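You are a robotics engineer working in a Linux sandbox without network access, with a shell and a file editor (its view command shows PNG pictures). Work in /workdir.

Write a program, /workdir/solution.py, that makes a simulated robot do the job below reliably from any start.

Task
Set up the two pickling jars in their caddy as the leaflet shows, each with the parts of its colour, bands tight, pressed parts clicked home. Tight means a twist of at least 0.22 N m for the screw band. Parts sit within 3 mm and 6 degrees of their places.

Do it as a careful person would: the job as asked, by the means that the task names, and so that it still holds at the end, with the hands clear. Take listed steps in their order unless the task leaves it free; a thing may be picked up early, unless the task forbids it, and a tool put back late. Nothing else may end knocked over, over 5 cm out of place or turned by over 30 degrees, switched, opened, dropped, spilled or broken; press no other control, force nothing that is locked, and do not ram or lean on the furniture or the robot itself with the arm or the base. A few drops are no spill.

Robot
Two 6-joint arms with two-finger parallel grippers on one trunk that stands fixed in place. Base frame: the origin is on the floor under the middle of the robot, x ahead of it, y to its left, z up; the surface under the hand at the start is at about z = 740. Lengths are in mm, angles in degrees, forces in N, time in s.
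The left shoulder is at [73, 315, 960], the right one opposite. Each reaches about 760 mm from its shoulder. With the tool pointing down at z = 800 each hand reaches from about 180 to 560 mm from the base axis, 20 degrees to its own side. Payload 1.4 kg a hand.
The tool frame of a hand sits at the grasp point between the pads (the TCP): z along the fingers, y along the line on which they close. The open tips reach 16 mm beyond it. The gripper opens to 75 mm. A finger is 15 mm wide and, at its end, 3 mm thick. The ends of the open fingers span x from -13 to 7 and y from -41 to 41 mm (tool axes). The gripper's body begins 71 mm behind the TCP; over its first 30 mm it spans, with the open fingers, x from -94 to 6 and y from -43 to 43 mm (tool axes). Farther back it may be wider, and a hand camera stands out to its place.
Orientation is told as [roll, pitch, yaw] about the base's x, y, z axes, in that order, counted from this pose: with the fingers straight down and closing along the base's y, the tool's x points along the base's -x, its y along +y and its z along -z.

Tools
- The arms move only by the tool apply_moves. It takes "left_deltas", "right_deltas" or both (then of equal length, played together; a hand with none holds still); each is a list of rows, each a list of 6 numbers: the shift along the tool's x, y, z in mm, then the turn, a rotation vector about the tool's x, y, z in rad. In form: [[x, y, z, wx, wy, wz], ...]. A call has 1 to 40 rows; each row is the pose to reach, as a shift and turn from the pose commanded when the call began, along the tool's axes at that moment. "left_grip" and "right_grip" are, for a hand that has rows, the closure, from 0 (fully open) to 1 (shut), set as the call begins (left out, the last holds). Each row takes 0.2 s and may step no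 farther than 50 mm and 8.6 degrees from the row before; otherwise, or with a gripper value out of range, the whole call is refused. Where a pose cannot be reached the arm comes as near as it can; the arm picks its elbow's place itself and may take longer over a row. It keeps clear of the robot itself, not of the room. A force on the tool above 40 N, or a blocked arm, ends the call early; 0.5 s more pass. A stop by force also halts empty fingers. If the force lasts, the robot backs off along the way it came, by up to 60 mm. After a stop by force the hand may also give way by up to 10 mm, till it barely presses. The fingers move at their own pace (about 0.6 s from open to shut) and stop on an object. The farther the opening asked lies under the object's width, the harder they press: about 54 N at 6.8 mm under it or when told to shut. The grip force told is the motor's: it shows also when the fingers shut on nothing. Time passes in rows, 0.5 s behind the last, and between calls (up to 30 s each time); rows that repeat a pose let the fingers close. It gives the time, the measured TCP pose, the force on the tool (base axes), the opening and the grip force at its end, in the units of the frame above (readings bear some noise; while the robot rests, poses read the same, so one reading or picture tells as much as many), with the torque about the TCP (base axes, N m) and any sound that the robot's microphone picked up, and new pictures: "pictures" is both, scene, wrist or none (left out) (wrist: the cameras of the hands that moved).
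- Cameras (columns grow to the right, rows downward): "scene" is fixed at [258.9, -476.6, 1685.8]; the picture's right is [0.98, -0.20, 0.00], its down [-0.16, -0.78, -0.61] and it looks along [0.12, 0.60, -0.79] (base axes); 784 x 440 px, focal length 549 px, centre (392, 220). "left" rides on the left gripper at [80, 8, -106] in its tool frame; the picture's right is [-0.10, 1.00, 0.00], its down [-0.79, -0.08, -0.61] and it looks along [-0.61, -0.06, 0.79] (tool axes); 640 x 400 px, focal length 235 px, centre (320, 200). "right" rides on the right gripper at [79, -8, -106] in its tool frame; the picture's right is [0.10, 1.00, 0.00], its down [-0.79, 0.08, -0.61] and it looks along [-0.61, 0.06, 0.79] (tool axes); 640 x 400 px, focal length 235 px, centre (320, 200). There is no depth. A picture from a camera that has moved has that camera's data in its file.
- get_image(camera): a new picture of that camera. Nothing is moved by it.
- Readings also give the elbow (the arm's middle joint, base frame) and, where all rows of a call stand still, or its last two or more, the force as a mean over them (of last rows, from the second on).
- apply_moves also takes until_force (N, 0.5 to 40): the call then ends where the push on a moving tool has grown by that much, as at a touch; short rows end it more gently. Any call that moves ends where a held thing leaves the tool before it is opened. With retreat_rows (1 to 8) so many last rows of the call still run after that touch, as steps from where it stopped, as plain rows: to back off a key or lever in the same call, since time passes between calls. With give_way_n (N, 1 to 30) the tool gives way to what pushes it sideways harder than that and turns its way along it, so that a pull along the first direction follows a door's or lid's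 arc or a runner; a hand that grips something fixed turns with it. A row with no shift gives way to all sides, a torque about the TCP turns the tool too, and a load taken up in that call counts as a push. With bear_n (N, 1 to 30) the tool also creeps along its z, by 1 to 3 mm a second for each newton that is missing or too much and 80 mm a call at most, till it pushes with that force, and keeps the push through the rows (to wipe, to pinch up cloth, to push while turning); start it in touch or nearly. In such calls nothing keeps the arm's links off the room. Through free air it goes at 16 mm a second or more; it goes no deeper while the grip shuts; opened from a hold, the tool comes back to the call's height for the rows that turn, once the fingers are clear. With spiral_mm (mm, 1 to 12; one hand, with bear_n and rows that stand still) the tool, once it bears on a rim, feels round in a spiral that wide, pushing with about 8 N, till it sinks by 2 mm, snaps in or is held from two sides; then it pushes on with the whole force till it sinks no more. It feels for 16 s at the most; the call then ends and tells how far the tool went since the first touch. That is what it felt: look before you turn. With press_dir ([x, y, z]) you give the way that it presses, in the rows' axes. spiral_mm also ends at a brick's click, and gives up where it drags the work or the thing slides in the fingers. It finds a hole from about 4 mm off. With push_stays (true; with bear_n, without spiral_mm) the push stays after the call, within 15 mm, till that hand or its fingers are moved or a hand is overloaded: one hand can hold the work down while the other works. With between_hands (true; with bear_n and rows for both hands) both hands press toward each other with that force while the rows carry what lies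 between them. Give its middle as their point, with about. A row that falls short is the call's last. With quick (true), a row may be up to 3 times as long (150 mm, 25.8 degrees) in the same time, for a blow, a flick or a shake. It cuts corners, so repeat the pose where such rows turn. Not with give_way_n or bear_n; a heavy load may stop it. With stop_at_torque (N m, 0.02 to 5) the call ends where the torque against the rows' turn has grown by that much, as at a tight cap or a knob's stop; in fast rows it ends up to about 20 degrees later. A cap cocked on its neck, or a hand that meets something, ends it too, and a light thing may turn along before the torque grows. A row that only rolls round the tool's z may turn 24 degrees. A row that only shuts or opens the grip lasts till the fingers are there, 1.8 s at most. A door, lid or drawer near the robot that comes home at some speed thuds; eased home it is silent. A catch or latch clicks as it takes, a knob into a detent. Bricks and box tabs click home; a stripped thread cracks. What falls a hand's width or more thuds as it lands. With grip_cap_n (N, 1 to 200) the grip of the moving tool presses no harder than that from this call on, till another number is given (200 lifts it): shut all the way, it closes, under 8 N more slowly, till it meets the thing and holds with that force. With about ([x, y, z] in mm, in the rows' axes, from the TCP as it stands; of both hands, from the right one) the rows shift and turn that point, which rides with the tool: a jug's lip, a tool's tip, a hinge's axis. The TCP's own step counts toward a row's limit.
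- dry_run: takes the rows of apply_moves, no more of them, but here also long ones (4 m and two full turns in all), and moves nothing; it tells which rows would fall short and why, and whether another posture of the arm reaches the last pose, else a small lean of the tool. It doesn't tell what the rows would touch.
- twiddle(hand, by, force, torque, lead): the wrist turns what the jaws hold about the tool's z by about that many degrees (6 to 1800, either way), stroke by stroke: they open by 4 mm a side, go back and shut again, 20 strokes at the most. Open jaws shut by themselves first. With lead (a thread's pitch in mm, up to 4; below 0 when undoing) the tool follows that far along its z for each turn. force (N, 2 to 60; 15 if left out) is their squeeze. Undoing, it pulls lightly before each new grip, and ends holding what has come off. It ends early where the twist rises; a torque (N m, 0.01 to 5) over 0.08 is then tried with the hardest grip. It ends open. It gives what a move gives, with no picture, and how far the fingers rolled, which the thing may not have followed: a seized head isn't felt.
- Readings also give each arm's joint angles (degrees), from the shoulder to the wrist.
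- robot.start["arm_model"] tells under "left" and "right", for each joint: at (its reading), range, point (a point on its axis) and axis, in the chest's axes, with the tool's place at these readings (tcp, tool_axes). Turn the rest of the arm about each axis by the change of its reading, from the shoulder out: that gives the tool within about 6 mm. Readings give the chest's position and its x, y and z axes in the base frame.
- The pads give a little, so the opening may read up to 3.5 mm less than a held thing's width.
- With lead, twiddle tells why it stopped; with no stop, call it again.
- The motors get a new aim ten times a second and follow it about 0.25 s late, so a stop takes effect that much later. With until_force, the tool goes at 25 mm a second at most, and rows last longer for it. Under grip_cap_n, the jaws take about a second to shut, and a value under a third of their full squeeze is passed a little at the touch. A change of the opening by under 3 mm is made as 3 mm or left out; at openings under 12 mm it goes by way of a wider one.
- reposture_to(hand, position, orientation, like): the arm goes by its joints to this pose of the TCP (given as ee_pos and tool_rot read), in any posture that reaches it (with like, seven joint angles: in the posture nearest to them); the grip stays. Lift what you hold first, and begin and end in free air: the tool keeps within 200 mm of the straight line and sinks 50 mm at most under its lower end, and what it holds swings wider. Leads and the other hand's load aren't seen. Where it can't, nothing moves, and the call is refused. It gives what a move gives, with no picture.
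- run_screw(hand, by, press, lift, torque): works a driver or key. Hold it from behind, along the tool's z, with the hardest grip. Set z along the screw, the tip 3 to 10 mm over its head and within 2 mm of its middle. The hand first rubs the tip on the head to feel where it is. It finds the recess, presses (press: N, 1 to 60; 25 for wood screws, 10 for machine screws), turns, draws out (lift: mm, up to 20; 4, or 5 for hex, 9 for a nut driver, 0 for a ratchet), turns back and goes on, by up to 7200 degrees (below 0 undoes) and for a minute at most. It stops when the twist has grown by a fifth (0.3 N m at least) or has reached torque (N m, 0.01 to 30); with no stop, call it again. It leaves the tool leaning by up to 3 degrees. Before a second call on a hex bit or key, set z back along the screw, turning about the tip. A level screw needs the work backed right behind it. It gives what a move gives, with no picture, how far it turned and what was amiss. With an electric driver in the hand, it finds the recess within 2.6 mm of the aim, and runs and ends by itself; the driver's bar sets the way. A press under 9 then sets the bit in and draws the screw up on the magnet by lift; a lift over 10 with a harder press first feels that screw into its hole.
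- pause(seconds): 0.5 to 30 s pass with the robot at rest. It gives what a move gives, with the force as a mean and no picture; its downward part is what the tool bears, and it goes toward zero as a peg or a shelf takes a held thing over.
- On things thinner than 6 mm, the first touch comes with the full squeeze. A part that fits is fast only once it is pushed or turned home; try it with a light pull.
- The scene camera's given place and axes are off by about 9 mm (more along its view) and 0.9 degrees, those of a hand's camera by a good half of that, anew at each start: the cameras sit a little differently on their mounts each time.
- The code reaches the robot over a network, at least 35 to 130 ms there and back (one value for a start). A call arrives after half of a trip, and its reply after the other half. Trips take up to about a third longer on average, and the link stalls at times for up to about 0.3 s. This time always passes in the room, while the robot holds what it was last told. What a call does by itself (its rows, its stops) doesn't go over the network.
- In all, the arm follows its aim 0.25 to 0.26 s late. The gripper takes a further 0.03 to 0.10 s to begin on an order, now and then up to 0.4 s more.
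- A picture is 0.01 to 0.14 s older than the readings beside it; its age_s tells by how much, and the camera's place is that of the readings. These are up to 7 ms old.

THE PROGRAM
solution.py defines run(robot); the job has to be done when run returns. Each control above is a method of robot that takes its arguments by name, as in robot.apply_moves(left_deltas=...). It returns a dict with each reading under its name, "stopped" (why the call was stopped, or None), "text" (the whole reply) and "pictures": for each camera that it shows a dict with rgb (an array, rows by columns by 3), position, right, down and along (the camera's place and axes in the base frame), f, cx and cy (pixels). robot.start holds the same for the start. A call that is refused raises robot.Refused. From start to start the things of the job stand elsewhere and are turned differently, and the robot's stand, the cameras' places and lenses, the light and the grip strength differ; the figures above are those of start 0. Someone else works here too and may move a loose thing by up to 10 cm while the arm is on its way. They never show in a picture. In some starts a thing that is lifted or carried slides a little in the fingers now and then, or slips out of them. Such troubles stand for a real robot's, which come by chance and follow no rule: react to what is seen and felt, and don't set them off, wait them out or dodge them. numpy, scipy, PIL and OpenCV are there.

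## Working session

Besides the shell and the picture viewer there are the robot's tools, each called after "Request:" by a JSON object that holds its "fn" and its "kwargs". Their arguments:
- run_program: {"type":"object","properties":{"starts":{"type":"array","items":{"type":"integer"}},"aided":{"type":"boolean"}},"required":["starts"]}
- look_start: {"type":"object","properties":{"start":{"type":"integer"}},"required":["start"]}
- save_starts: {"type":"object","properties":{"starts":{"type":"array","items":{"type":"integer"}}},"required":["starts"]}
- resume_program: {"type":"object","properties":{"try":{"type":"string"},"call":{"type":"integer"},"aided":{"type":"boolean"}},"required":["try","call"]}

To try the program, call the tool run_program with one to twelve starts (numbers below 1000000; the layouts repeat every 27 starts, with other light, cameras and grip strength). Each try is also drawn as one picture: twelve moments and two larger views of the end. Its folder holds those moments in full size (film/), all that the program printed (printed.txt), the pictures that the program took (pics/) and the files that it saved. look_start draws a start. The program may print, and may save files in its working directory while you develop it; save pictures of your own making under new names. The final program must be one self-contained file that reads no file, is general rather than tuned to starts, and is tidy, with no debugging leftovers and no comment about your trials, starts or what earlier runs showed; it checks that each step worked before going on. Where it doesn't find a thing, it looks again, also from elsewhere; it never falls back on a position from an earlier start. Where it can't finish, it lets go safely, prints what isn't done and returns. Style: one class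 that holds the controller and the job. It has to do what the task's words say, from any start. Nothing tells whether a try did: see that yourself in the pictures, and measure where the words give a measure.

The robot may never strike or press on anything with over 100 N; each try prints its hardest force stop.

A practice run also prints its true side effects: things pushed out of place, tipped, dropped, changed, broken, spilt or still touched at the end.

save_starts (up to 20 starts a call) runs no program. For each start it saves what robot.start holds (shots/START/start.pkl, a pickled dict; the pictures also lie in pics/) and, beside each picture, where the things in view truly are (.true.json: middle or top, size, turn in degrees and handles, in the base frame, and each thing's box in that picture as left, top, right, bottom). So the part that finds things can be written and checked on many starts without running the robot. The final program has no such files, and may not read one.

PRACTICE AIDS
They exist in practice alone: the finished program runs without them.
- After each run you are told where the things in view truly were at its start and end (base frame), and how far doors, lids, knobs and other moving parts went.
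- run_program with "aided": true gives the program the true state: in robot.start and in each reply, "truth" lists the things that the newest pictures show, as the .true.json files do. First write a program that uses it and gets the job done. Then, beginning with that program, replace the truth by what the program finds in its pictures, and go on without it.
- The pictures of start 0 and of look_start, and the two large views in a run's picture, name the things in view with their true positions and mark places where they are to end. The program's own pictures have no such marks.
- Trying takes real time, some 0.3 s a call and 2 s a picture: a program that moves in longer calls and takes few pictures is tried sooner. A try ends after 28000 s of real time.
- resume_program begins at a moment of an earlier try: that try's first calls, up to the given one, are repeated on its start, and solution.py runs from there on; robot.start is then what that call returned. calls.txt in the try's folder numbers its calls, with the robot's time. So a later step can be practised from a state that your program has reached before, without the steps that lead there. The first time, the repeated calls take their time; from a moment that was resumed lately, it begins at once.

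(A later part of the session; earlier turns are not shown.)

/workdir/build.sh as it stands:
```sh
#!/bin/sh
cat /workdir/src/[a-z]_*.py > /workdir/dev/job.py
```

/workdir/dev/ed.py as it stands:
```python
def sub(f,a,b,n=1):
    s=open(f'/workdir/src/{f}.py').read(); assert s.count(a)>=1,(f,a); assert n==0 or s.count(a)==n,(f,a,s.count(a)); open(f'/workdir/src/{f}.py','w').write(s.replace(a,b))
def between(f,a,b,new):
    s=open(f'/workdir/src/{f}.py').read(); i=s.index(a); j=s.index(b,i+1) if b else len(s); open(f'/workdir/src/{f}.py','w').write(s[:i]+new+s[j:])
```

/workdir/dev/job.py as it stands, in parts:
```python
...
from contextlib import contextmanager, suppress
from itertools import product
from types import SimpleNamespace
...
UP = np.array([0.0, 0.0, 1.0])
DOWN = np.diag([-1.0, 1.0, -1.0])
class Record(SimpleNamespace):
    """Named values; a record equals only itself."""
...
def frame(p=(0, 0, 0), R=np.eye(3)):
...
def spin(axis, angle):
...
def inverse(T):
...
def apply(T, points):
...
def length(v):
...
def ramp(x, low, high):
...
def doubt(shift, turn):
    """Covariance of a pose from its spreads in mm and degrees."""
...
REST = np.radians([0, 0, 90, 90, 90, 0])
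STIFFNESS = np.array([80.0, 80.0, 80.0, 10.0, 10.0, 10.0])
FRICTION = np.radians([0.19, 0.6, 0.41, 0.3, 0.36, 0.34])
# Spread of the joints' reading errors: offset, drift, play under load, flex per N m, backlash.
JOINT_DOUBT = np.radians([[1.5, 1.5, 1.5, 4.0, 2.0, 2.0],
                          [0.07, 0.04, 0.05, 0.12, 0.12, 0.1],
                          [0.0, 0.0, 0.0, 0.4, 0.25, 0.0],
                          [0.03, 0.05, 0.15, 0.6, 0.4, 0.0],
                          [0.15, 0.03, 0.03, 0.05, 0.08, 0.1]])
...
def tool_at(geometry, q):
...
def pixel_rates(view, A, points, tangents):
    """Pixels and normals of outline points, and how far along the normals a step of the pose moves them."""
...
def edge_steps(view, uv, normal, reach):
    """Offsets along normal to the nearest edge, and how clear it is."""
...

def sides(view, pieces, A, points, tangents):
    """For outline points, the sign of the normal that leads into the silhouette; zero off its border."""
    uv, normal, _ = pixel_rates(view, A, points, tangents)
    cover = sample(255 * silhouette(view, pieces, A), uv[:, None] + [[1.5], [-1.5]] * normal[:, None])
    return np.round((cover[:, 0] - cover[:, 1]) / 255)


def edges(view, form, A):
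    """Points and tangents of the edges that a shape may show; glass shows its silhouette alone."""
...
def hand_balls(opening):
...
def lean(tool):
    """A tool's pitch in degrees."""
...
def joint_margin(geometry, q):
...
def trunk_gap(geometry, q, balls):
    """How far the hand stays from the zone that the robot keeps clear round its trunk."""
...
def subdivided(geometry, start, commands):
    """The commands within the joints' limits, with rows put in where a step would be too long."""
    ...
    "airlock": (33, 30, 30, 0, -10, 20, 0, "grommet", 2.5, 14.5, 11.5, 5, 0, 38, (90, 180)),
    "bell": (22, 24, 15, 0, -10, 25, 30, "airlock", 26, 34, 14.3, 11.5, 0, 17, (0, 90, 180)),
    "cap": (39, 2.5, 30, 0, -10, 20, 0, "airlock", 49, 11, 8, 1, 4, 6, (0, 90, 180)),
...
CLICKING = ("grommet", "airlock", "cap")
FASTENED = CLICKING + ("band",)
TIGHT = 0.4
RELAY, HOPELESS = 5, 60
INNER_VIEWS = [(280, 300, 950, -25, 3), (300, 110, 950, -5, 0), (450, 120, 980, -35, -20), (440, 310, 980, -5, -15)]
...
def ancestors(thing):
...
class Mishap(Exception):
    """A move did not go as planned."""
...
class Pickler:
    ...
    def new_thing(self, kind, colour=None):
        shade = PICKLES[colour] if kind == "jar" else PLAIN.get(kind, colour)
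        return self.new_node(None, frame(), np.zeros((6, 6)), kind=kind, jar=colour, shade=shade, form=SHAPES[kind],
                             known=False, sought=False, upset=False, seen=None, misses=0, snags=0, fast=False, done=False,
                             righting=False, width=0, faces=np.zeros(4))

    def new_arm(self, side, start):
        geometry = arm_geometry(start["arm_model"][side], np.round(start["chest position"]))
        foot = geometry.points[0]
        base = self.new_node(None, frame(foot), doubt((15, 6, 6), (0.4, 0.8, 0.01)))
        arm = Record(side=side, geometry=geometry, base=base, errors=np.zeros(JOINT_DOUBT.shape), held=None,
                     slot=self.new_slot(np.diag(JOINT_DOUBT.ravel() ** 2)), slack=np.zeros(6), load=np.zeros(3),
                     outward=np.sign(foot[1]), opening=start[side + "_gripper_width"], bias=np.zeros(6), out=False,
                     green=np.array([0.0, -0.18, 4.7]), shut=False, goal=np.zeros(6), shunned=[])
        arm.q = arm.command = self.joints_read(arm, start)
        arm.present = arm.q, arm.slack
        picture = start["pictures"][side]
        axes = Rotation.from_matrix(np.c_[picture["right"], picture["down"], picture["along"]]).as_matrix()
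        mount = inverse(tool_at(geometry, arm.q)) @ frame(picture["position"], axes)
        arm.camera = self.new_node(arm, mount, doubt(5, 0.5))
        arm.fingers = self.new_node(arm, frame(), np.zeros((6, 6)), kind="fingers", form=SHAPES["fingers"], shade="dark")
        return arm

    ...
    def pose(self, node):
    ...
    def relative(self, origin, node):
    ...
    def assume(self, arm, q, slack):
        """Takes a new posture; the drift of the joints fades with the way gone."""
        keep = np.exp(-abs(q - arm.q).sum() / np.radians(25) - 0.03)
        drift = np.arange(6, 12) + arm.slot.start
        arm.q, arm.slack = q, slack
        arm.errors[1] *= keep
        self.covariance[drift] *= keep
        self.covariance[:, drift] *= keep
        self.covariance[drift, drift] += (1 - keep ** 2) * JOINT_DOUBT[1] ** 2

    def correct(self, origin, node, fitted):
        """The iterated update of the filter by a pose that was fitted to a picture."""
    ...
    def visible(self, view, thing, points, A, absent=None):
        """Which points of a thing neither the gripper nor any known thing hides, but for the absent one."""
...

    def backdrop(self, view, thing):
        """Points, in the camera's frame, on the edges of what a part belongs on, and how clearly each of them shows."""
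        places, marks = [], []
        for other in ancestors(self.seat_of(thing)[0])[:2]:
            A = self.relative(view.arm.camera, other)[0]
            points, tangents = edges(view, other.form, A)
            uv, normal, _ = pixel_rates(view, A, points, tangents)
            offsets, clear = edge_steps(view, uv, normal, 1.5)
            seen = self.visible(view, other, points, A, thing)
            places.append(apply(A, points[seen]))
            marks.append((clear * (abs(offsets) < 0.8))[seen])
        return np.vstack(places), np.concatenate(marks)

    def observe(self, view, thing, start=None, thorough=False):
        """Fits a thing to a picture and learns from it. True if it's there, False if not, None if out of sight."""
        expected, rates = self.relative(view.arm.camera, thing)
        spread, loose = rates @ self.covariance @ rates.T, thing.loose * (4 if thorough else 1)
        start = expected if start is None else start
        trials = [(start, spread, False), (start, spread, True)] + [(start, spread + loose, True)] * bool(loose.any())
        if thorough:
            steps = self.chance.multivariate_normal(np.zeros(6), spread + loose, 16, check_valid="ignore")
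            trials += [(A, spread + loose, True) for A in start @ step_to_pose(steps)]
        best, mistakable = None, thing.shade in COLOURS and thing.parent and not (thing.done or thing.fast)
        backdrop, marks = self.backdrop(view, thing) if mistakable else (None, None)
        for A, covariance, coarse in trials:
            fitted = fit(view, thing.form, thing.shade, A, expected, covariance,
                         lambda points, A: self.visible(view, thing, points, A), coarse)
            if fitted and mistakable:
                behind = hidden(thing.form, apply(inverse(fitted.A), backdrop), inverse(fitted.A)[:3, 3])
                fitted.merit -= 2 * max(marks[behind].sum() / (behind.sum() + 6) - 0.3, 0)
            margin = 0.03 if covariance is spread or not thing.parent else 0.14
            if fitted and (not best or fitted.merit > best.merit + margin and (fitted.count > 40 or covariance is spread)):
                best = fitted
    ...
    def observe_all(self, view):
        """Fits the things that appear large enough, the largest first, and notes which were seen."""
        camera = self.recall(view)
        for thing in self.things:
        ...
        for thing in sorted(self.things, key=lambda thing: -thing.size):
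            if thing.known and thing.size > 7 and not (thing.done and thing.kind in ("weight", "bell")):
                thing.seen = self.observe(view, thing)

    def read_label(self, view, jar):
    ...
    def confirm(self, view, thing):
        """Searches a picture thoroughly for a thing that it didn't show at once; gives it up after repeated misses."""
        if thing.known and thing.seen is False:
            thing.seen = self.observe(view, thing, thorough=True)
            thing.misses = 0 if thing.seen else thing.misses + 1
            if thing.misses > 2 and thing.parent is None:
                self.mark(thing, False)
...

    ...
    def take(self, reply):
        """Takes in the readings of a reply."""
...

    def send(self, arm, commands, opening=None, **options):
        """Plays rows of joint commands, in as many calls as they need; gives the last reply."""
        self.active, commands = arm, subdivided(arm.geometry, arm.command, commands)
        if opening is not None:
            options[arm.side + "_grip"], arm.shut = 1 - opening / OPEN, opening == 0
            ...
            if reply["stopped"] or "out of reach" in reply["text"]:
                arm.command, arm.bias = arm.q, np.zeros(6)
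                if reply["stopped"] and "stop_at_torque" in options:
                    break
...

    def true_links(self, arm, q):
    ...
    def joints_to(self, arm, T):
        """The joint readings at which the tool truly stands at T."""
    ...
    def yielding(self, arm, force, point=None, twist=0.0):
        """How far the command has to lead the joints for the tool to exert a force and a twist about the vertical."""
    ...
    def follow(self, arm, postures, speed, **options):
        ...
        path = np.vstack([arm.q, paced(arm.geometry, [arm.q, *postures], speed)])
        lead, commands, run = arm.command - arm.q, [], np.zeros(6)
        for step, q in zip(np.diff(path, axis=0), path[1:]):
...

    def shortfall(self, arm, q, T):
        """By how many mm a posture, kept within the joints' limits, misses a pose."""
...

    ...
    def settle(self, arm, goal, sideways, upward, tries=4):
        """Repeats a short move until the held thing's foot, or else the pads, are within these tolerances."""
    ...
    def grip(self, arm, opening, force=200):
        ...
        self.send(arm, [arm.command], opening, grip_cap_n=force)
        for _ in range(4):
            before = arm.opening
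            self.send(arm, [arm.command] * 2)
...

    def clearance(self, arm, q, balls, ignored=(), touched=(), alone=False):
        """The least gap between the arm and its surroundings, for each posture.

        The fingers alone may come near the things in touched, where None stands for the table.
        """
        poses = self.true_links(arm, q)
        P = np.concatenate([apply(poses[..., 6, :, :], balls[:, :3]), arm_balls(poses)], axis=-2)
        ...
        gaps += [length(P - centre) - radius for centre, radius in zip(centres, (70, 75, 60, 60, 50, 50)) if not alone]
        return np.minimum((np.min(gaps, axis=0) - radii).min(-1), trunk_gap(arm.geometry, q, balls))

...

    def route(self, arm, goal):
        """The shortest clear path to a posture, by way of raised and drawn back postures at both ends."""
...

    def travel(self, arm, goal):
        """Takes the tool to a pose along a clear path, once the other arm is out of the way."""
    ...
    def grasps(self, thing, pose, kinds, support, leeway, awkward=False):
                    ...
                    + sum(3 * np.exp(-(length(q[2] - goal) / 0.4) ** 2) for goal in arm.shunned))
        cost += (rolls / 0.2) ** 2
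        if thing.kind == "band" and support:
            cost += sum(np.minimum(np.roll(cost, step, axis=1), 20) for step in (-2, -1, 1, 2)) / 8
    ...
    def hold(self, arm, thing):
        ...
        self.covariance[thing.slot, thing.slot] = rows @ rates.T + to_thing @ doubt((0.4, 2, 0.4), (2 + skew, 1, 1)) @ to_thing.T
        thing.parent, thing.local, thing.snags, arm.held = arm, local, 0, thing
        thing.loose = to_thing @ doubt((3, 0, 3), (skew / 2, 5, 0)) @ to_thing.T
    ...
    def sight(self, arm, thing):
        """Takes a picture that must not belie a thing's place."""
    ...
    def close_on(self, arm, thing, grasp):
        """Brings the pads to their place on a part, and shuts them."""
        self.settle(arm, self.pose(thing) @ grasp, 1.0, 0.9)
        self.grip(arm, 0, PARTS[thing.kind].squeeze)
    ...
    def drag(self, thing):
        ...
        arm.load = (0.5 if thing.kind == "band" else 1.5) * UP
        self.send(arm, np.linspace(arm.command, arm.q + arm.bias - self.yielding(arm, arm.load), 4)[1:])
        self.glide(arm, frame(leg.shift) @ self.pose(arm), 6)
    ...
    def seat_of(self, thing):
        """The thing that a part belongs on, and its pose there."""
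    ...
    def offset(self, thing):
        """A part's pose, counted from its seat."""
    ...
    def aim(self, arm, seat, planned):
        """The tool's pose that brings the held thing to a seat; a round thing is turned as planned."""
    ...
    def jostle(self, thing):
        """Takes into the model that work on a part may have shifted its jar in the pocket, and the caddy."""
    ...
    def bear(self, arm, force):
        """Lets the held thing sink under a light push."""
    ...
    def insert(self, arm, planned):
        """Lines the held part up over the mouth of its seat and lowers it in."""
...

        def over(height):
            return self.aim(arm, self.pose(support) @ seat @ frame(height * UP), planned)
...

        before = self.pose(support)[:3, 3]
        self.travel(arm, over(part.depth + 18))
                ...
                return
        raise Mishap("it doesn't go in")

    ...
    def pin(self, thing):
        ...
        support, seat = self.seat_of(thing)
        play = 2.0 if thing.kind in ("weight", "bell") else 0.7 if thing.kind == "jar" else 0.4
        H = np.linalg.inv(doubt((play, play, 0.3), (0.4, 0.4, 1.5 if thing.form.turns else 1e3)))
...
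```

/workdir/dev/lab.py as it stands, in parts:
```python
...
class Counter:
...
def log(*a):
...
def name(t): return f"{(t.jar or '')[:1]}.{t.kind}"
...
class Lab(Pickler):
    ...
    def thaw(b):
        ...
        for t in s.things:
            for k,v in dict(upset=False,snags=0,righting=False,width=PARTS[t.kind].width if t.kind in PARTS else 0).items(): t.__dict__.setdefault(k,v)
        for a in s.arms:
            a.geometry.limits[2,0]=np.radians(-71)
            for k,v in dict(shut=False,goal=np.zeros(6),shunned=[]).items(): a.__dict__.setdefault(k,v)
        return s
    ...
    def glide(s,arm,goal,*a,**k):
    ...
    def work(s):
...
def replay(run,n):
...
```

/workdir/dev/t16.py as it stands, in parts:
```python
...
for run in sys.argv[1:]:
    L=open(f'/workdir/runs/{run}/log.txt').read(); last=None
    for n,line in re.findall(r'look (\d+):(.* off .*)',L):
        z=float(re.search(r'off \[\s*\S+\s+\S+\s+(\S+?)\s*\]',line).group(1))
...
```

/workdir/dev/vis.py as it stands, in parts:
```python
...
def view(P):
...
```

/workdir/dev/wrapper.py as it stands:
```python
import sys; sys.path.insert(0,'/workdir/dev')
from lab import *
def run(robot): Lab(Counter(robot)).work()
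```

```bash
cd /workdir/dev; cp -r ../src ../src_v2; cat > e40.py <<'EOF'
from ed import *
# resync, no bias
sub('f_move','''        self.active, commands = arm, subdivided(arm.geometry, arm.command, commands)
''','''        if arm.astray:
            self.rejoin(arm)
        self.active, commands = arm, subdivided(arm.geometry, arm.command, commands)
''')
sub('f_move','''    def send(self, arm''','''    def rejoin(self, arm):
        """Sets the command to the present posture, since a call that ends early leaves it unknown."""
        q, tool = arm.q, tool_at(arm.geometry, arm.q)
        with suppress(self.robot.Refused):
            self.take(self.robot.reposture_to(
                hand=arm.side, position=tool[:3, 3].tolist(),
                orientation=Rotation.from_matrix(tool[:3, :3] @ DOWN).as_euler("xyz", degrees=True).tolist(),
                like=np.insert(np.degrees(REST + arm.geometry.sign * q), 2, 0).tolist()))
            arm.command, arm.astray = q, False

    def send(self, arm''')
sub('f_move','arm.command, arm.bias = arm.q, np.zeros(6)','arm.command, arm.astray = arm.q, True')
between('f_move','        lead, commands, run =','    def shortfall','''        lead, commands = arm.command - arm.q, []
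        for step, q in zip(np.diff(path, axis=0), path[1:]):
            steady = FRICTION * np.sign(step) - self.yielding(arm, arm.load)
            lead = lead + (steady - lead) * np.minimum(abs(step) / (2 * FRICTION), 1)
            commands.append(q + lead)
        return self.send(arm, commands, **options)

''')
sub('h_work',' + arm.bias','',0)
sub('e_model','bias=np.zeros(6), out=False','astray=False, out=False')
sub('a_head','[0.19, 0.6, 0.41, 0.3, 0.36, 0.34]','[0.19, 0.5, 0.35, 0.3, 0.36, 0.34]')
sub('h_work','self.settle(arm, self.pose(thing) @ grasp, 1.0, 0.9)','self.settle(arm, self.pose(thing) @ grasp, 1.0, 0.9, 6)')
# route
sub('f_move','ignored=(), touched=(), alone=False):','ignored=(), touched=(), alone=False, credit=0):')
sub('f_move','''        The fingers alone may come near the things in touched, where None stands for the table.
''','''        The fingers alone may come near the things in touched, where None stands for the table.
        The credit is added to the gap at the trunk, which the robot keeps by itself.
''')
sub('f_move','trunk_gap(arm.geometry, q, balls))','trunk_gap(arm.geometry, q, balls) + credit)')
between('f_move','    def route(','    def travel(','''    def detours(self, arm, q):
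        """Raised, drawn back and tipped postures near one end of a path, and what each costs."""
        tool = self.true_links(arm, q)[6]
        inward = (arm.geometry.points[0] - tool[:3, 3]) * [1, 1, 0]
        inward /= length(inward)
        swings = (0,) if arm.held and arm.held.kind == "jar" else (0, -0.25, 0.25)
        up, back, swing = np.array(list(product(range(0, 241, 30), (*range(0, 241, 40), -40, -80), swings))).T[..., None]
        turns = Rotation.from_rotvec(swing * np.cross(inward, UP)).as_matrix()
        postures = self.joints_to(arm, frame(tool[:3, 3] + up * UP + back * inward, turns @ tool[:3, :3]))
        fits = joint_margin(arm.geometry, postures) > 0.05
        postures[0], fits[0] = q, True
        return postures[fits], (up + 0.8 * abs(back) + 300 * abs(swing))[fits, 0]

    def route(self, arm, goal):
        """The shortest clear path to a posture, by way of one detour at each end."""
        balls, ends = self.balls(arm), np.array([arm.q, goal])
        tips, gaps = self.true_links(arm, ends)[:, 6, :3, 3], self.clearance(arm, ends, balls, credit=14)
        (firsts, first_costs), (lasts, last_costs) = (self.detours(arm, q) for q in ends)
        costs = first_costs[:, None] + last_costs + 60 * length(firsts[:, None] - lasts)

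        def clear(start, end, margin):
            q = np.linspace(start, end, int(abs(end - start).sum() / 0.04) + 3)
            away = length(self.true_links(arm, q)[:, None, 6, :3, 3] - tips)
            return (self.clearance(arm, q, balls, credit=14) > np.minimum((gaps - 2 + 0.2 * away).min(1), margin)).all()

        for margin in (22, 10):
            leaves = cache(lambda i: clear(ends[0], firsts[i], margin))
            arrives = cache(lambda j: clear(lasts[j], goal, margin))
            pairs = zip(*np.unravel_index(costs.argsort(axis=None), costs.shape))
            for i, j in islice(((i, j) for i, j in pairs if leaves(i) and arrives(j)), 1500):
                if clear(firsts[i], lasts[j], margin):
                    return [firsts[i], lasts[j], goal]
        raise Mishap("no clear path")

''')
sub('a_head','from itertools import product','from functools import cache\nfrom itertools import islice, product')
# end-on grasps
sub('g_plan','''        cost += (rolls / 0.2) ** 2
''','''        cost += (rolls / 0.2) ** 2 + (12 * ramp(lean(tools), 15, 35) if support else 0)
''')
# stack rescue
sub('c_vision','''def sides(''','''def on_edges(view, P, tangents):
    """How clearly each outline point, given in the camera's frame, lies on an edge of the picture."""
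    if len(P) == 0:
        return np.zeros(0)
    offsets, clear = edge_steps(view, *pixel_rates(view, np.eye(4), P, tangents)[:2], 1.5)
    return clear * (abs(offsets) < 0.8)


def sides(''')
between('e_model','    def backdrop(','    def observe(','''    def shown_edges(self, view, things, absent=None):
        """Points and tangents, in the camera's frame, of those edges of things that are in sight."""
        found = []
        for thing in things:
            A = self.relative(view.arm.camera, thing)[0]
            points, tangents = edges(view, thing.form, A)
            found.append(np.c_[apply(A, points), tangents @ A[:3, :3].T][self.visible(view, thing, points, A, absent)])
        return np.hsplit(np.vstack(found), 2)

''')
sub('e_model','''        backdrop, marks = self.backdrop(view, thing) if mistakable else (None, None)
''','''        if mistakable:
            backdrop, tangents = self.shown_edges(view, ancestors(self.seat_of(thing)[0])[:2], thing)
            marks = on_edges(view, backdrop, tangents)
''')
sub('e_model','''thing.kind in ("weight", "bell")):
                thing.seen = self.observe(view, thing)
''','''thing.kind in LOOSE):
                thing.seen = self.observe(view, thing)

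    def distrust(self, arm, factor):
        """Takes into the filter that an arm's joints may have drifted more than usual."""
        drift = np.arange(6, 12) + arm.slot.start
        self.covariance[drift, drift] += (factor * JOINT_DOUBT[1]) ** 2

    def refit_stack(self, view, jar):
        """Searches for a jar and the parts on it as one body, if together they fit the picture badly."""
        parts = [thing for thing in self.things if jar in ancestors(thing) and (thing.done or thing.fast) and thing.kind not in LOOSE]
        P, tangents = self.shown_edges(view, parts)
        marks = on_edges(view, P, tangents)
        if len(parts) < 2 or len(P) < 100 or marks.mean() > 0.52:
            return
        shifts = self.chance.normal(0, (2, 2, 1), (200, 3)) @ self.pose(view.arm.camera)[:3, :3]
        scores = [on_edges(view, P + shift, tangents).mean() for shift in shifts]
        if max(scores) > marks.mean() + 0.04:
            self.covariance[jar.slot, jar.slot] += doubt((1.5, 1.5, 0.5), (0, 0, 1))
            self.distrust(view.arm, 4)
            start = frame(shifts[np.argmax(scores)]) @ self.relative(view.arm.camera, parts[-1])[0]
            self.correct(view.arm.camera, parts[-1], Record(A=start, H=np.linalg.inv(doubt(0.7, 30)), b=np.zeros(6)))
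            for thing in parts[::-1] * 2:
                thing.seen = self.observe(view, thing)
''')
sub('f_move','''            drift = np.arange(6, 12) + arm.slot.start
            self.covariance[drift, drift] += (8 * JOINT_DOUBT[1]) ** 2
            self.observe_all(view)
''','''            self.distrust(arm, 8)
            self.observe_all(view)
        for thing in self.things:
            if thing.kind == "jar" and thing.done and thing.known and thing.size > 50:
                self.refit_stack(view, thing)
''')
sub('e_model','''FASTENED = CLICKING + ("band",)
''','''FASTENED = CLICKING + ("band",)
LOOSE = ("weight", "bell")
''')
sub('h_work','2.0 if thing.kind in ("weight", "bell") else','2.0 if thing.kind in LOOSE else')
# in-hand refit
sub('e_model','''        if thing.known and thing.seen is False:
            thing.seen = self.observe(view, thing, thorough=True)
''','''        if thing.seen and thing.parent in self.arms:
            thing.clearest = max(thing.clearest, thing.fitted.merit)
            if thing.fitted.merit < thing.clearest - 0.25:
                self.observe(view, thing, thorough=True)
        if thing.known and thing.seen is False:
            thing.seen = self.observe(view, thing, thorough=True)
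''')
sub('e_model','righting=False, width=0,','righting=False, width=0, clearest=0,')
sub('h_work','thing.parent, thing.local, thing.snags, arm.held = arm, local, 0, thing','thing.parent, thing.local, thing.snags, thing.clearest, arm.held = arm, local, 0, 0, thing')
# insert
between('h_work','        def over(height):','        before = self.pose(support)','''        def over(height, aside=np.zeros(2)):
            return self.aim(arm, self.pose(support) @ seat @ frame([*aside, height]), planned)

        def line_up(height, aside=np.zeros(2)):
            for _ in range(4):
                self.settle(arm, over(height, aside), 0.7, 1.5)
                self.sight(arm, thing)
                if length(self.offset(thing)[:2, 3] - aside) < 0.9:
                    break

        def sink(height, aside):
            self.glide(arm, over(height, aside), 5)
            for force in (3,) if thing.kind in LOOSE else (3, 6):
                if self.offset(thing)[2, 3] > height + 3:
                    self.bear(arm, force)
                    self.jostle(thing)
            return self.offset(thing)[2, 3] < height + 3

''')
between('h_work','        for _ in range(4):\n            self.settle(arm, over(part.depth + 9)','        raise Mishap("it doesn\'t go in")','''        for attempt in range(5):
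            aside = 1.3 * (attempt > 1) * spin(2, 2.1 * attempt)[:2, 0]
            self.settle(arm, over(part.depth + 9), 2, 4)
            line_up(part.depth + 3.5, aside)
            rest, balls = part.rest, hand_balls(arm.opening)
            if thing.kind == "bell":
                rest = part.depth + 2.5 - (apply(inverse(thing.local), balls[:, :3])[:, 2] - balls[:, 3]).min()
            steps = np.linspace(max(part.depth - 8, rest), rest, 1 + int(part.depth - rest) // 10)
            if all(sink(height, aside) for height in steps):
                if part.push:
                    self.bear(arm, part.push)
                elif thing.kind in LOOSE:
                    line_up(rest)
                return
''')
sub('e_model','"airlock", 26, 34, 14.3, 11.5','"airlock", 26, 34, 22, 11.5')
EOF
python e40.py && cd .. && ./build.sh && cd dev && sed -i 's/dict(shut=False,goal=np.zeros(6),shunned=\[\])/dict(shut=False,goal=np.zeros(6),shunned=[],astray=False)/; s/dict(upset=False,snags=0,/dict(clearest=0,upset=False,snags=0,/' lab.py && python -V && python t9.py 031_start37 677; python t9.py 031_start34 472; cat ../src/b_shapes.py | sed -n 60,161p
```

```text
Python 3.13.15
left True [269. -94. 789.] lean -52.0 q [ -61.   30.   42. -125.   -7.   -1.] margin 40.3 clear 12.5 alone 12.5 trunk 12.5
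  table 26.7 [('o.airlock', np.float64(13.3))]
[[-173.0, 148.0], [-88.0, 118.0], [-71.0, 85.0], [-165.0, -2.0], [-88.0, 88.0], [-118.0, 118.0]]
3
right False [ 232. -399.  995.] lean 0.0 q [-29.  -6.  18. -11.  -2.   2.] margin 8.8 clear 45.0 alone 45.0 trunk 47.3
  table 239.4 []
[[-148.0, 173.0], [-88.0, 118.0], [-71.0, 85.0], [-165.0, -2.0], [-88.0, 88.0], [-118.0, 118.0]]
3
left False [236. 400. 995.] lean -0.0 q [ 28.  -6.  18. -13.   3.   3.] margin 11.4 clear 45.0 alone 45.0 trunk 49.5
  table 238.4 []
[[-173.0, 148.0], [-88.0, 118.0], [-71.0, 85.0], [-165.0, -2.0], [-88.0, 88.0], [-118.0, 118.0]]
3
right True [ 432. -243.  905.] lean -10.0 q [  9.  24.   1. -37.  -1.  -7.] margin 34.5 clear 14.6 alone 14.6 trunk 135.1
  table 148.2 [('p.lid', np.float64(23.1)), ('p.grommet', np.float64(14.6))]
[[-148.0, 173.0], [-88.0, 118.0], [-71.0, 85.0], [-165.0, -2.0], [-88.0, 88.0], [-118.0, 118.0]]
3
                  solid([(7, 0), (7, 16), (8.2, 18)], hole=True)], turns=0),
    "band": shape([solid([(29, 0), (29, 12.7), (28, 15)]),
                   solid([(25.5, 0), (25.5, 13), (20.3, 13), (20.3, 15)], hole=True)],
                  tinted=[solid([(29, 13), (28, 15)]), solid([(20.3, 14)], hole=True)], turns=0),
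    "grommet": shape([solid([(5.4, 0), (7, 2), (7, 8), (11, 8), (11, 17)]),
                      solid([(3.7, 0), (3.7, 16), (4.7, 17)], hole=True)], turns=0),
    "airlock": shape([solid([(2.4, 0), (3.4, 1), (3.4, 13), (7.3, 13), (16.5, 18.3), (16.5, 21.9),
                             (4.1, 21.9), (4.1, 50.3), (2.5, 52)])],
                     glass=[solid([(3.4, 0), (3.4, 18.3)]), solid([(16.5, 18.3), (16.5, 60)])], turns=0),
    "bell": shape([solid([(11, 0), (11, 28.8), (6, 30)]), solid([(9.5, 0), (9.5, 28)], hole=True)], turns=0),
    "cap": shape([solid([(19.5, 0), (19.5, 12.4), (10, 14)]), solid([(17, 0), (17, 11)], hole=True)], turns=0),
    "tamper": shape([solid([(10, 0), (10, 32), (6.9, 46), (6.9, 70), (11, 81), (11, 98), (7, 104)])], turns=0),
    "holder": shape([solid([(24, 0), (24, 11), (19.7, 30)]), solid([(11, 11), (11, 30)], hole=True)], turns=0),
    "block": shape([solid([(0, 0), (0, 21.5)], (24, 24)), solid([(3.9, 5), (3.9, 21.5)], hole=True)], turns=4),
    "fingers": Record(solids=[], glass=[], clear_above=-99, lines=[FINGER, FINGER * [1, -1, 1]], tinted=finger_patches(75),
                      middle=np.zeros(3), bound=60),
}
HOLDER_FLOOR = 11.0
SHAPES["stand"] = shape(SHAPES["holder"].hull + [solid(np.c_[s.r, s.z + HOLDER_FLOOR]) for s in SHAPES["tamper"].hull],
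                        turns=0)


def corners(form):
    return np.vstack([ring(s, i, 8) for s in form.hull for i in range(len(s.r))])


def radial(s, P):
    d = np.abs(P[..., :2] - s.at) - s.core
    x, y = d[..., 0], d[..., 1]
    return np.hypot(np.maximum(x, 0), np.maximum(y, 0)) + np.minimum(np.maximum(x, y), 0)


def inside(solids, P, skin=0.15):
    result, z = np.zeros(P.shape[:-1], bool), P[..., 2]
    for s in solids:
        beyond = radial(s, P) - np.interp(z, s.rising, s.r)
        if s.hole:
            result &= (beyond > skin) | (z < s.z[0] - skin) | (z > s.z[-1] + skin)
        else:
            result |= (beyond < -skin) & (z > s.z[0] + skin) & (z < s.z[-1] - skin)
    return result


def distance(form, P):
    """About how far points in a shape's frame lie from its hull; below zero inside."""
    result = np.inf
    for s in form.hull:
        out = radial(s, P)
        for r, low, high in zip(np.maximum(s.r[:-1], s.r[1:]), s.z[:-1], s.z[1:]):
            if high > low:
                x, y = out - r, np.maximum(low - P[..., 2], P[..., 2] - high)
                result = np.minimum(result, np.hypot(np.maximum(x, 0), np.maximum(y, 0)) + np.minimum(np.maximum(x, y), 0))
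    return result


def outline(solids, lines, eye, spacing):
    """Points and tangents along lines, along the creases of solids and along their limbs as seen from eye."""
    points, tangents = [], []
    segments = [pair for line in lines for pair in zip(line[:-1], line[1:])]
    for s in solids:
        for i, (r, z) in enumerate(zip(s.r, s.z)):
            if s.core.any():
                for k, side in product((0, 1), (-1, 1)):
                    along, across = np.eye(3)[k], np.eye(3)[1 - k]
                    middle = np.r_[s.at, z] + side * (s.core[1 - k] + r) * across
                    segments.append((middle - s.core[k] * along, middle + s.core[k] * along))
            if r > 2:
                points.append(ring(s, i, 4 * int(np.clip(1.6 * r / spacing, 1 if s.core.any() else 3, 18))))
                outward = points[-1][:, :2] - s.at
                tangents.append(np.cross(UP, np.c_[outward - s.core * np.sign(outward), np.zeros(len(outward))]))
            if s.hole or i == 0 or z - s.z[i - 1] < 2.5:
                continue
            if s.core.any():
                sideways = np.array([-eye[1], eye[0]]) / (length(eye[:2]) + 1e-6)
                ways = [sideways, -sideways] if r else np.array(list(product((-1, 1), (-1, 1))))
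            else:
                slope = (r - s.r[i - 1]) / (z - s.z[i - 1])
                cosine = (r + slope * (eye[2] - z)) / (length(eye[:2]) + 1e-6)
                angles = heading(eye) + np.arccos(cosine) * np.array([-1, 1]) if abs(cosine) < 1 else []
                ways = [np.array([np.cos(angle), np.sin(angle)]) for angle in angles]
            segments += [[np.r_[s.core * np.sign(way) + s.r[j] * way, s.z[j]] for j in (i - 1, i)] for way in ways]
    for start, end in segments:
        count = int(np.clip(length(end - start) / spacing, 1, 40))
        points.append(start + (np.arange(count)[:, None] + 0.5) / count * (end - start))
        tangents.append(np.tile(end - start, (count, 1)))
    tangents = np.vstack(tangents)
    return np.vstack(points), tangents / length(tangents)[:, None]


RAY = np.r_[0.6, 1.2, 2:12:1.5, 12:60:3, 60:260:10]


def hidden(form, points, eye):
    """Which points the shape hides from eye, both given in its own frame."""
    way = (eye - points) / length(eye - points)[:, None]
    nearest = ((form.middle - points) * way).sum(1)
    passing = (length(points + nearest[:, None] * way - form.middle) < form.bound) & (nearest > -form.bound)
    steps = np.maximum(nearest[passing] - form.bound, 0)[:, None] + RAY[RAY < 2 * form.bound]
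    result = np.zeros(len(points), bool)
    result[passing] = inside(form.solids, points[passing, None] + steps[..., None] * way[passing, None]).any(1)
    return result
```

```bash
cd /workdir/dev; cat > t17.py <<'EOF'
from lab import *
import sys,re
for run in sys.argv[1:]:
    L=open(f'/workdir/runs/{run}/log.txt').read(); tot=0; trig=0
    for n,line in re.findall(r'look (\d+):(.* off .*)',L):
        c,arm,v=replay(run,n); h=arm.held
        if h.kind in('jar',): continue
        c.observe_all(v); o0=c.offset(h)[:3,3]; tot+=1
        for jar in c.things[:2]:
            if jar.done and jar.size>50:
                parts=[t for t in c.things if jar in ancestors(t) and (t.done or t.fast) and t.kind not in LOOSE]
                m0=on_edges(v,*c.shown_edges(v,parts)); t=time.process_time()
                c.refit_stack(v,jar); m1=on_edges(v,*c.shown_edges(v,parts)); o=c.offset(h)[:3,3]
                if len(m0)>=100 and m0.mean()<.52 and len(parts)>1: print(run[-2:],n,name(h),name(jar),'size %.0f n %d support %.2f -> %.2f'%(jar.size,len(m0),m0.mean(),m1.mean()),o0.round(1),(o-o0).round(1),'%.1fs'%(time.process_time()-t),flush=True)
                o0=o
    print(run,tot)
EOF
(python t17.py 031_start52 031_start30 > /tmp/a.txt 2>&1 &) ; timeout 500 python t17.py 031_start53 031_start42; sleep 20; cat /tmp/a.txt
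```

```text
53 598 o.airlock o.jar size 87 n 216 support 0.45 -> 0.58 [ 0.5  0.2 34.4] [ 0.4 -0.2 -0. ] 0.2s
031_start53 50
42 236 p.band p.jar size 75 n 331 support 0.45 -> 0.56 [ 0.2 -1.6 27. ] [ 0.1  0.5 -0. ] 0.3s
42 242 p.band p.jar size 79 n 324 support 0.50 -> 0.55 [ 1.1  0.5 18.7] [0.1 0.7 0. ] 0.3s
42 622 o.airlock p.jar size 56 n 381 support 0.33 -> 0.70 [ 0.7  0.4 29.1] [-1.   0.1 -1.6] 0.3s
42 626 o.airlock p.jar size 57 n 385 support 0.33 -> 0.66 [ 0.8  0.8 18.6] [-1.3  0.5 -2.4] 0.3s
42 688 p.bell p.jar size 52 n 419 support 0.37 -> 0.74 [ 1.8 -1.1 37.4] [ 1.5  1.3 -0.7] 0.4s
42 691 p.bell p.jar size 52 n 411 support 0.27 -> 0.70 [ 1.4 -0.2 38.3] [ 1.7  0.6 -0.5] 0.4s
42 828 o.cap o.jar size 52 n 431 support 0.50 -> 0.78 [ 0.4  0.5 14.2] [ 2.2  0.3 -0.1] 0.4s
031_start42 44
52 351 p.band p.jar size 70 n 377 support 0.50 -> 0.50 [ 2.   1.7 33. ] [0. 0. 0.] 0.2s
52 357 p.band o.jar size 56 n 298 support 0.52 -> 0.57 [ 0.2 -0.7 11.9] [-0.3 -0.1 -0.7] 0.3s
52 799 p.bell p.jar size 54 n 232 support 0.45 -> 0.60 [ 3.6 -1.9 57.1] [ 4.5 -0.4 -1.5] 0.2s
52 805 p.bell p.jar size 57 n 373 support 0.36 -> 0.62 [ 1.1 -0.1 36.2] [ 4.6 -0.2 -1.2] 0.3s
52 807 p.bell p.jar size 57 n 379 support 0.34 -> 0.62 [ 0.1 -0.2 35.9] [ 4.2  0.1 -1. ] 0.3s
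52 819 p.bell p.jar size 57 n 381 support 0.36 -> 0.61 [ 0.3  0.4 35. ] [ 3.3  0.2 -0.3] 0.3s
031_start52 83
30 794 p.grommet p.jar size 55 n 429 support 0.41 -> 0.82 [ 0.9  9.7 28.7] [ 1.5  1.5 -0.5] 0.3s
30 794 p.grommet o.jar size 55 n 157 support 0.20 -> 0.75 [ 2.4 11.1 28.2] [ 0.6 -1.1 -1.1] 0.2s
031_start30 57
```

```bash
cd /workdir/dev; python - <<'EOF'
from ed import *
sub('e_model','marks.mean() > 0.52:','marks.mean() > 0.6:')
sub('e_model','marks.mean() + 0.04:','marks.mean() + 0.05:')
sub('f_move','thing.size > 50:','thing.size > 42:')
EOF
cd ..; ./build.sh; cat > solution.py <<'EOF'
import sys; sys.path.insert(0,'/workdir/dev')
from lab import *
Lab.verbose=2
def run(robot): Lab(Counter(robot)).work()
EOF
cp solution.py dev/wrapper.py
```

```text
(no output)
```

Request:
{"fn": "run_program", "kwargs": {"starts": [65,66,67,68,70,71]}}

```text
start 65: the program ran to its end; ended at 1386 s after 846 calls; force stops 0; side effects: none; picture: runs/035_start65/film.png
truly, at the start (base frame, mm): jar caddy middle [499.0, -99.0, 757.0], turned -89.0 degrees; cabbage jar middle [496.0, 341.0, 791.0], turned 179.0 degrees; pickle weight middle [291.0, -181.0, 754.0], turned -5.0 degrees; purple jar lid middle [376.0, 220.0, 749.0], turned -32.0 degrees; float bell middle [480.0, 164.0, 755.0], turned 55.0 degrees; carrot jar middle [507.0, -309.0, 791.0], turned 163.0 degrees; pickle weight middle [442.0, -478.0, 754.0], turned 87.0 degrees; orange jar lid middle [413.0, -273.0, 749.0], turned 28.0 degrees; float bell middle [610.0, -68.0, 755.0], turned 70.0 degrees; wooden tamper middle [394.0, -108.0, 803.0], turned -80.0 degrees; screw band middle [360.0, 31.0, 747.0], turned -71.0 degrees; purple grommet middle [358.0, 143.0, 748.0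], turned -100.0 degrees; purple airlock middle [565.0, 87.0, 756.0], turned -107.0 degrees; purple dust cap middle [498.0, 77.0, 747.0], turned 155.0 degrees; screw band middle [369.0, -378.0, 747.0], turned 85.0 degrees; orange grommet middle [615.0, -335.0, 748.0], turned -142.0 degrees
truly, at the end (base frame, mm): jar caddy middle [498.0, -99.0, 757.0], turned -90.0 degrees; cabbage jar middle [498.0, -31.0, 801.0], turned -92.0 degrees; pickle weight middle [498.0, -31.0, 837.0], turned -22.0 degrees; purple jar lid middle [499.0, -32.0, 856.0], turned -64.0 degrees; float bell middle [498.0, -31.0, 901.0], turned 42.0 degrees; carrot jar middle [499.0, -167.0, 801.0], turned -91.0 degrees; pickle weight middle [498.0, -169.0, 837.0], turned 131.0 degrees; orange jar lid middle [499.0, -167.0, 856.0], turned 41.0 degrees; float bell middle [498.0, -168.0, 901.0], turned 70.0 degrees; wooden tamper middle [498.0, -100.0, 802.0], turned -110.0 degrees; screw band middle [498.0, -31.0, 849.0], turned 177.0 degrees; purple grommet middle [499.0, -32.0, 866.0], turned -132.0 degrees; purple airlock middle [499.0, -32.0, 890.0], turned 140.0 degrees; purple dust cap middle [499.0, -32.0, 916.0], turned 158.0 degrees; screw band middle [499.0, -167.0, 849.0], turned 24.0 degrees; orange grommet middle [499.0, -167.0, 866.0], turned -127.0 degrees
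Both jars are set up.

start 66: the program ran to its end; ended at 405 s after 193 calls; force stops 0; side effects: none; picture: runs/035_start66/film.png
truly, at the start (base frame, mm): jar caddy middle [425.0, -129.0, 757.0], turned -91.0 degrees; cabbage jar middle [503.0, 47.0, 791.0], turned -6.0 degrees; pickle weight middle [214.0, -240.0, 754.0], turned -33.0 degrees; purple jar lid middle [420.0, 74.0, 749.0], turned -142.0 degrees; float bell middle [526.0, -22.0, 755.0], turned -12.0 degrees; carrot jar middle [514.0, -306.0, 791.0], turned 103.0 degrees; pickle weight middle [207.0, -368.0, 754.0], turned 167.0 degrees; orange jar lid middle [313.0, -380.0, 749.0], turned 54.0 degrees; float bell middle [515.0, -542.0, 755.0], turned -21.0 degrees; wooden tamper middle [238.0, -154.0, 803.0], turned -91.0 degrees; screw band middle [327.0, 139.0, 747.0], turned -32.0 degrees; purple grommet middle [318.0, -87.0, 748.0], turned -130.0 degrees; purple airlock middle [426.0, 260.0, 756.0], turned 75.0 degrees; purple dust cap middle [260.0, -72.0, 747.0], turned 171.0 degrees; screw band middle [373.0, -519.0, 747.0], turned -91.0 degrees; orange grommet middle [378.0, -309.0, 748.0], turned 18.0 degrees
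truly, at the end (base frame, mm): jar caddy middle [424.0, -129.0, 757.0], turned -91.0 degrees; cabbage jar middle [426.0, -61.0, 801.0], turned -92.0 degrees; pickle weight middle [425.0, -59.0, 837.0], turned 8.0 degrees; purple jar lid middle [420.0, 74.0, 749.0], turned -142.0 degrees; float bell middle [526.0, -22.0, 755.0], turned -12.0 degrees; carrot jar middle [424.0, -197.0, 801.0], turned -91.0 degrees; pickle weight middle [207.0, -368.0, 754.0], turned 167.0 degrees; orange jar lid middle [313.0, -380.0, 749.0], turned 54.0 degrees; float bell middle [515.0, -542.0, 755.0], turned -21.0 degrees; wooden tamper middle [238.0, -154.0, 803.0], turned -91.0 degrees; screw band middle [327.0, 139.0, 747.0], turned -32.0 degrees; purple grommet middle [318.0, -87.0, 748.0], turned -130.0 degrees; purple airlock middle [426.0, 260.0, 756.0], turned 75.0 degrees; purple dust cap middle [260.0, -72.0, 747.0], turned 171.0 degrees; screw band middle [373.0, -519.0, 747.0], turned -91.0 degrees; orange grommet middle [378.0, -309.0, 748.0], turned 18.0 degrees
orange cap: it is out of reach
orange bell: it is out of reach
orange band: it is out of reach
orange lid: it is out of reach
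orange weight: it is out of reach
orange weight: it is out of reach
orange weight: it is out of reach
Not done: orange weight, purple lid, orange lid, orange band, purple band, purple grommet, orange grommet, purple airlock, orange airlock, orange bell, purple bell, purple cap, orange cap, tamper

start 67: the program ran to its end; ended at 1419 s after 928 calls; force stops 0; side effects: none; picture: runs/035_start67/film.png
truly, at the start (base frame, mm): jar caddy middle [513.0, -92.0, 757.0], turned -99.0 degrees; cabbage jar middle [500.0, 143.0, 791.0], turned -162.0 degrees; pickle weight middle [332.0, -57.0, 754.0], turned 8.0 degrees; purple jar lid middle [383.0, 378.0, 749.0], turned 95.0 degrees; float bell middle [379.0, 100.0, 755.0], turned -144.0 degrees; carrot jar middle [366.0, -224.0, 791.0], turned 46.0 degrees; pickle weight middle [374.0, 6.0, 754.0], turned 0.0 degrees; orange jar lid middle [418.0, -324.0, 749.0], turned -114.0 degrees; float bell middle [631.0, -377.0, 755.0], turned 99.0 degrees; wooden tamper middle [349.0, -126.0, 803.0], turned -115.0 degrees; screw band middle [335.0, 205.0, 747.0], turned 165.0 degrees; purple grommet middle [606.0, 159.0, 748.0], turned -23.0 degrees; purple airlock middle [580.0, 343.0, 756.0], turned -175.0 degrees; purple dust cap middle [408.0, 300.0, 747.0], turned 18.0 degrees; screw band middle [667.0, -97.0, 747.0], turned 14.0 degrees; orange grommet middle [665.0, -257.0, 748.0], turned 47.0 degrees
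truly, at the end (base frame, mm): jar caddy middle [512.0, -93.0, 757.0], turned -98.0 degrees; cabbage jar middle [522.0, -24.0, 801.0], turned -98.0 degrees; pickle weight middle [503.0, -160.0, 837.0], turned 15.0 degrees; purple jar lid middle [521.0, -24.0, 856.0], turned 40.0 degrees; float bell middle [521.0, -23.0, 902.0], turned -152.0 degrees; carrot jar middle [502.0, -161.0, 801.0], turned -98.0 degrees; pickle weight middle [523.0, -24.0, 837.0], turned -6.0 degrees; orange jar lid middle [502.0, -162.0, 856.0], turned -94.0 degrees; float bell middle [500.0, -162.0, 901.0], turned 135.0 degrees; wooden tamper middle [512.0, -93.0, 802.0], turned -153.0 degrees; screw band middle [522.0, -24.0, 849.0], turned 46.0 degrees; purple grommet middle [521.0, -24.0, 867.0], turned -37.0 degrees; purple airlock middle [521.0, -24.0, 891.0], turned 175.0 degrees; purple dust cap middle [521.0, -24.0, 917.0], turned -21.0 degrees; screw band middle [502.0, -161.0, 849.0], turned -102.0 degrees; orange grommet middle [502.0, -162.0, 866.0], turned 71.0 degrees
Both jars are set up.

start 68: the program ran to its end; ended at 1192 s after 783 calls; force stops 0; side effects: none; picture: runs/035_start68/film.png
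truly, at the start (base frame, mm): jar caddy middle [502.0, 201.0, 757.0], turned -88.0 degrees; cabbage jar middle [320.0, 579.0, 791.0], turned 154.0 degrees; pickle weight middle [613.0, 176.0, 754.0], turned -84.0 degrees; purple jar lid middle [434.0, 610.0, 749.0], turned 7.0 degrees; float bell middle [630.0, 303.0, 755.0], turned -64.0 degrees; carrot jar middle [672.0, -48.0, 791.0], turned -132.0 degrees; pickle weight middle [460.0, -83.0, 754.0], turned 56.0 degrees; orange jar lid middle [380.0, 124.0, 749.0], turned -106.0 degrees; float bell middle [416.0, 1.0, 755.0], turned -41.0 degrees; wooden tamper middle [395.0, 220.0, 803.0], turned -68.0 degrees; screw band middle [500.0, 422.0, 747.0], turned -17.0 degrees; purple grommet middle [318.0, 366.0, 748.0], turned -152.0 degrees; purple airlock middle [413.0, 426.0, 756.0], turned 160.0 degrees; purple dust cap middle [572.0, 481.0, 747.0], turned -179.0 degrees; screw band middle [641.0, -149.0, 747.0], turned 180.0 degrees; orange grommet middle [379.0, 57.0, 748.0], turned -79.0 degrees
truly, at the end (base frame, mm): jar caddy middle [501.0, 200.0, 757.0], turned -89.0 degrees; cabbage jar middle [499.0, 268.0, 801.0], turned -91.0 degrees; pickle weight middle [498.0, 269.0, 837.0], turned -70.0 degrees; purple jar lid middle [498.0, 268.0, 856.0], turned -55.0 degrees; float bell middle [498.0, 267.0, 901.0], turned -51.0 degrees; carrot jar middle [502.0, 132.0, 801.0], turned -91.0 degrees; pickle weight middle [501.0, 133.0, 837.0], turned 71.0 degrees; orange jar lid middle [502.0, 132.0, 856.0], turned -90.0 degrees; float bell middle [501.0, 133.0, 901.0], turned -10.0 degrees; wooden tamper middle [500.0, 199.0, 802.0], turned -52.0 degrees; screw band middle [499.0, 268.0, 849.0],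 turned -127.0 degrees; purple grommet middle [498.0, 268.0, 866.0], turned 175.0 degrees; purple airlock middle [498.0, 268.0, 890.0], turned 167.0 degrees; purple dust cap middle [498.0, 268.0, 916.0], turned 118.0 degrees; screw band middle [502.0, 132.0, 849.0], turned 132.0 degrees; orange grommet middle [502.0, 132.0, 866.0], turned -49.0 degrees
Both jars are set up.

start 70: the program ran to its end; ended at 1283 s after 740 calls; force stops 0; side effects: none; picture: runs/035_start70/film.png
truly, at the start (base frame, mm): jar caddy middle [463.0, -242.0, 757.0], turned -83.0 degrees; cabbage jar middle [496.0, -53.0, 791.0], turned -91.0 degrees; pickle weight middle [252.0, -27.0, 754.0], turned -113.0 degrees; purple jar lid middle [275.0, 95.0, 749.0], turned 150.0 degrees; float bell middle [522.0, 218.0, 755.0], turned -118.0 degrees; carrot jar middle [351.0, -547.0, 791.0], turned -61.0 degrees; pickle weight middle [420.0, -68.0, 754.0], turned 11.0 degrees; orange jar lid middle [280.0, -362.0, 749.0], turned 71.0 degrees; float bell middle [375.0, -455.0, 755.0], turned 153.0 degrees; wooden tamper middle [345.0, -200.0, 803.0], turned -81.0 degrees; screw band middle [289.0, 211.0, 747.0], turned 45.0 degrees; purple grommet middle [488.0, 79.0, 748.0], turned -10.0 degrees; purple airlock middle [411.0, 221.0, 756.0], turned 91.0 degrees; purple dust cap middle [416.0, 317.0, 747.0], turned -108.0 degrees; screw band middle [592.0, -509.0, 747.0], turned 81.0 degrees; orange grommet middle [251.0, -102.0, 748.0], turned -93.0 degrees
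truly, at the end (base frame, mm): jar caddy middle [464.0, -242.0, 757.0], turned -83.0 degrees; cabbage jar middle [455.0, -174.0, 801.0], turned -83.0 degrees; pickle weight middle [454.0, -173.0, 837.0], turned -166.0 degrees; purple jar lid middle [455.0, -174.0, 856.0], turned 96.0 degrees; float bell middle [454.0, -173.0, 901.0], turned -156.0 degrees; carrot jar middle [472.0, -310.0, 801.0], turned -85.0 degrees; pickle weight middle [473.0, -310.0, 837.0], turned -15.0 degrees; orange jar lid middle [472.0, -310.0, 856.0], turned 122.0 degrees; float bell middle [471.0, -309.0, 901.0], turned -174.0 degrees; wooden tamper middle [464.0, -242.0, 802.0], turned -89.0 degrees; screw band middle [455.0, -174.0, 849.0], turned -73.0 degrees; purple grommet middle [455.0, -174.0, 866.0], turned -44.0 degrees; purple airlock middle [455.0, -174.0, 890.0], turned 128.0 degrees; purple dust cap middle [455.0, -174.0, 916.0], turned -162.0 degrees; screw band middle [472.0, -310.0, 849.0], turned -85.0 degrees; orange grommet middle [472.0, -310.0, 866.0], turned -159.0 degrees
Both jars are set up.

start 71: the program ran to its end; ended at 1363 s after 818 calls; force stops 0; side effects: none; picture: runs/035_start71/film.png
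truly, at the start (base frame, mm): jar caddy middle [453.0, -54.0, 757.0], turned -90.0 degrees; cabbage jar middle [375.0, 332.0, 791.0], turned -9.0 degrees; pickle weight middle [346.0, -4.0, 754.0], turned 41.0 degrees; purple jar lid middle [588.0, 109.0, 749.0], turned -5.0 degrees; float bell middle [526.0, 137.0, 755.0], turned -2.0 degrees; carrot jar middle [518.0, -266.0, 791.0], turned -3.0 degrees; pickle weight middle [416.0, -321.0, 754.0], turned 33.0 degrees; orange jar lid middle [279.0, -396.0, 749.0], turned 140.0 degrees; float bell middle [640.0, -348.0, 755.0], turned 93.0 degrees; wooden tamper middle [338.0, -135.0, 803.0], turned -104.0 degrees; screw band middle [390.0, 191.0, 747.0], turned 56.0 degrees; purple grommet middle [322.0, 76.0, 748.0], turned -17.0 degrees; purple airlock middle [586.0, 13.0, 756.0], turned 21.0 degrees; purple dust cap middle [657.0, 210.0, 747.0], turned -130.0 degrees; screw band middle [494.0, -547.0, 747.0], turned -135.0 degrees; orange grommet middle [346.0, -425.0, 748.0], turned 127.0 degrees
truly, at the end (base frame, mm): jar caddy middle [453.0, -54.0, 757.0], turned -90.0 degrees; cabbage jar middle [453.0, 14.0, 801.0], turned -91.0 degrees; pickle weight middle [452.0, 16.0, 837.0], turned 40.0 degrees; purple jar lid middle [452.0, 14.0, 856.0], turned -20.0 degrees; float bell middle [451.0, 14.0, 901.0], turned -4.0 degrees; carrot jar middle [452.0, -122.0, 801.0], turned -92.0 degrees; pickle weight middle [452.0, -124.0, 837.0], turned 62.0 degrees; orange jar lid middle [452.0, -123.0, 856.0], turned -133.0 degrees; float bell middle [451.0, -123.0, 901.0], turned 121.0 degrees; wooden tamper middle [452.0, -55.0, 802.0], turned -135.0 degrees; screw band middle [453.0, 14.0, 849.0], turned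 -53.0 degrees; purple grommet middle [452.0, 14.0, 866.0], turned -8.0 degrees; purple airlock middle [452.0, 14.0, 890.0], turned 165.0 degrees; purple dust cap middle [452.0, 14.0, 916.0], turned -115.0 degrees; screw band middle [452.0, -122.0, 849.0], turned 173.0 degrees; orange grommet middle [452.0, -123.0, 866.0], turned -175.0 degrees
orange airlock: things stand otherwise than planned
Both jars are set up.
```

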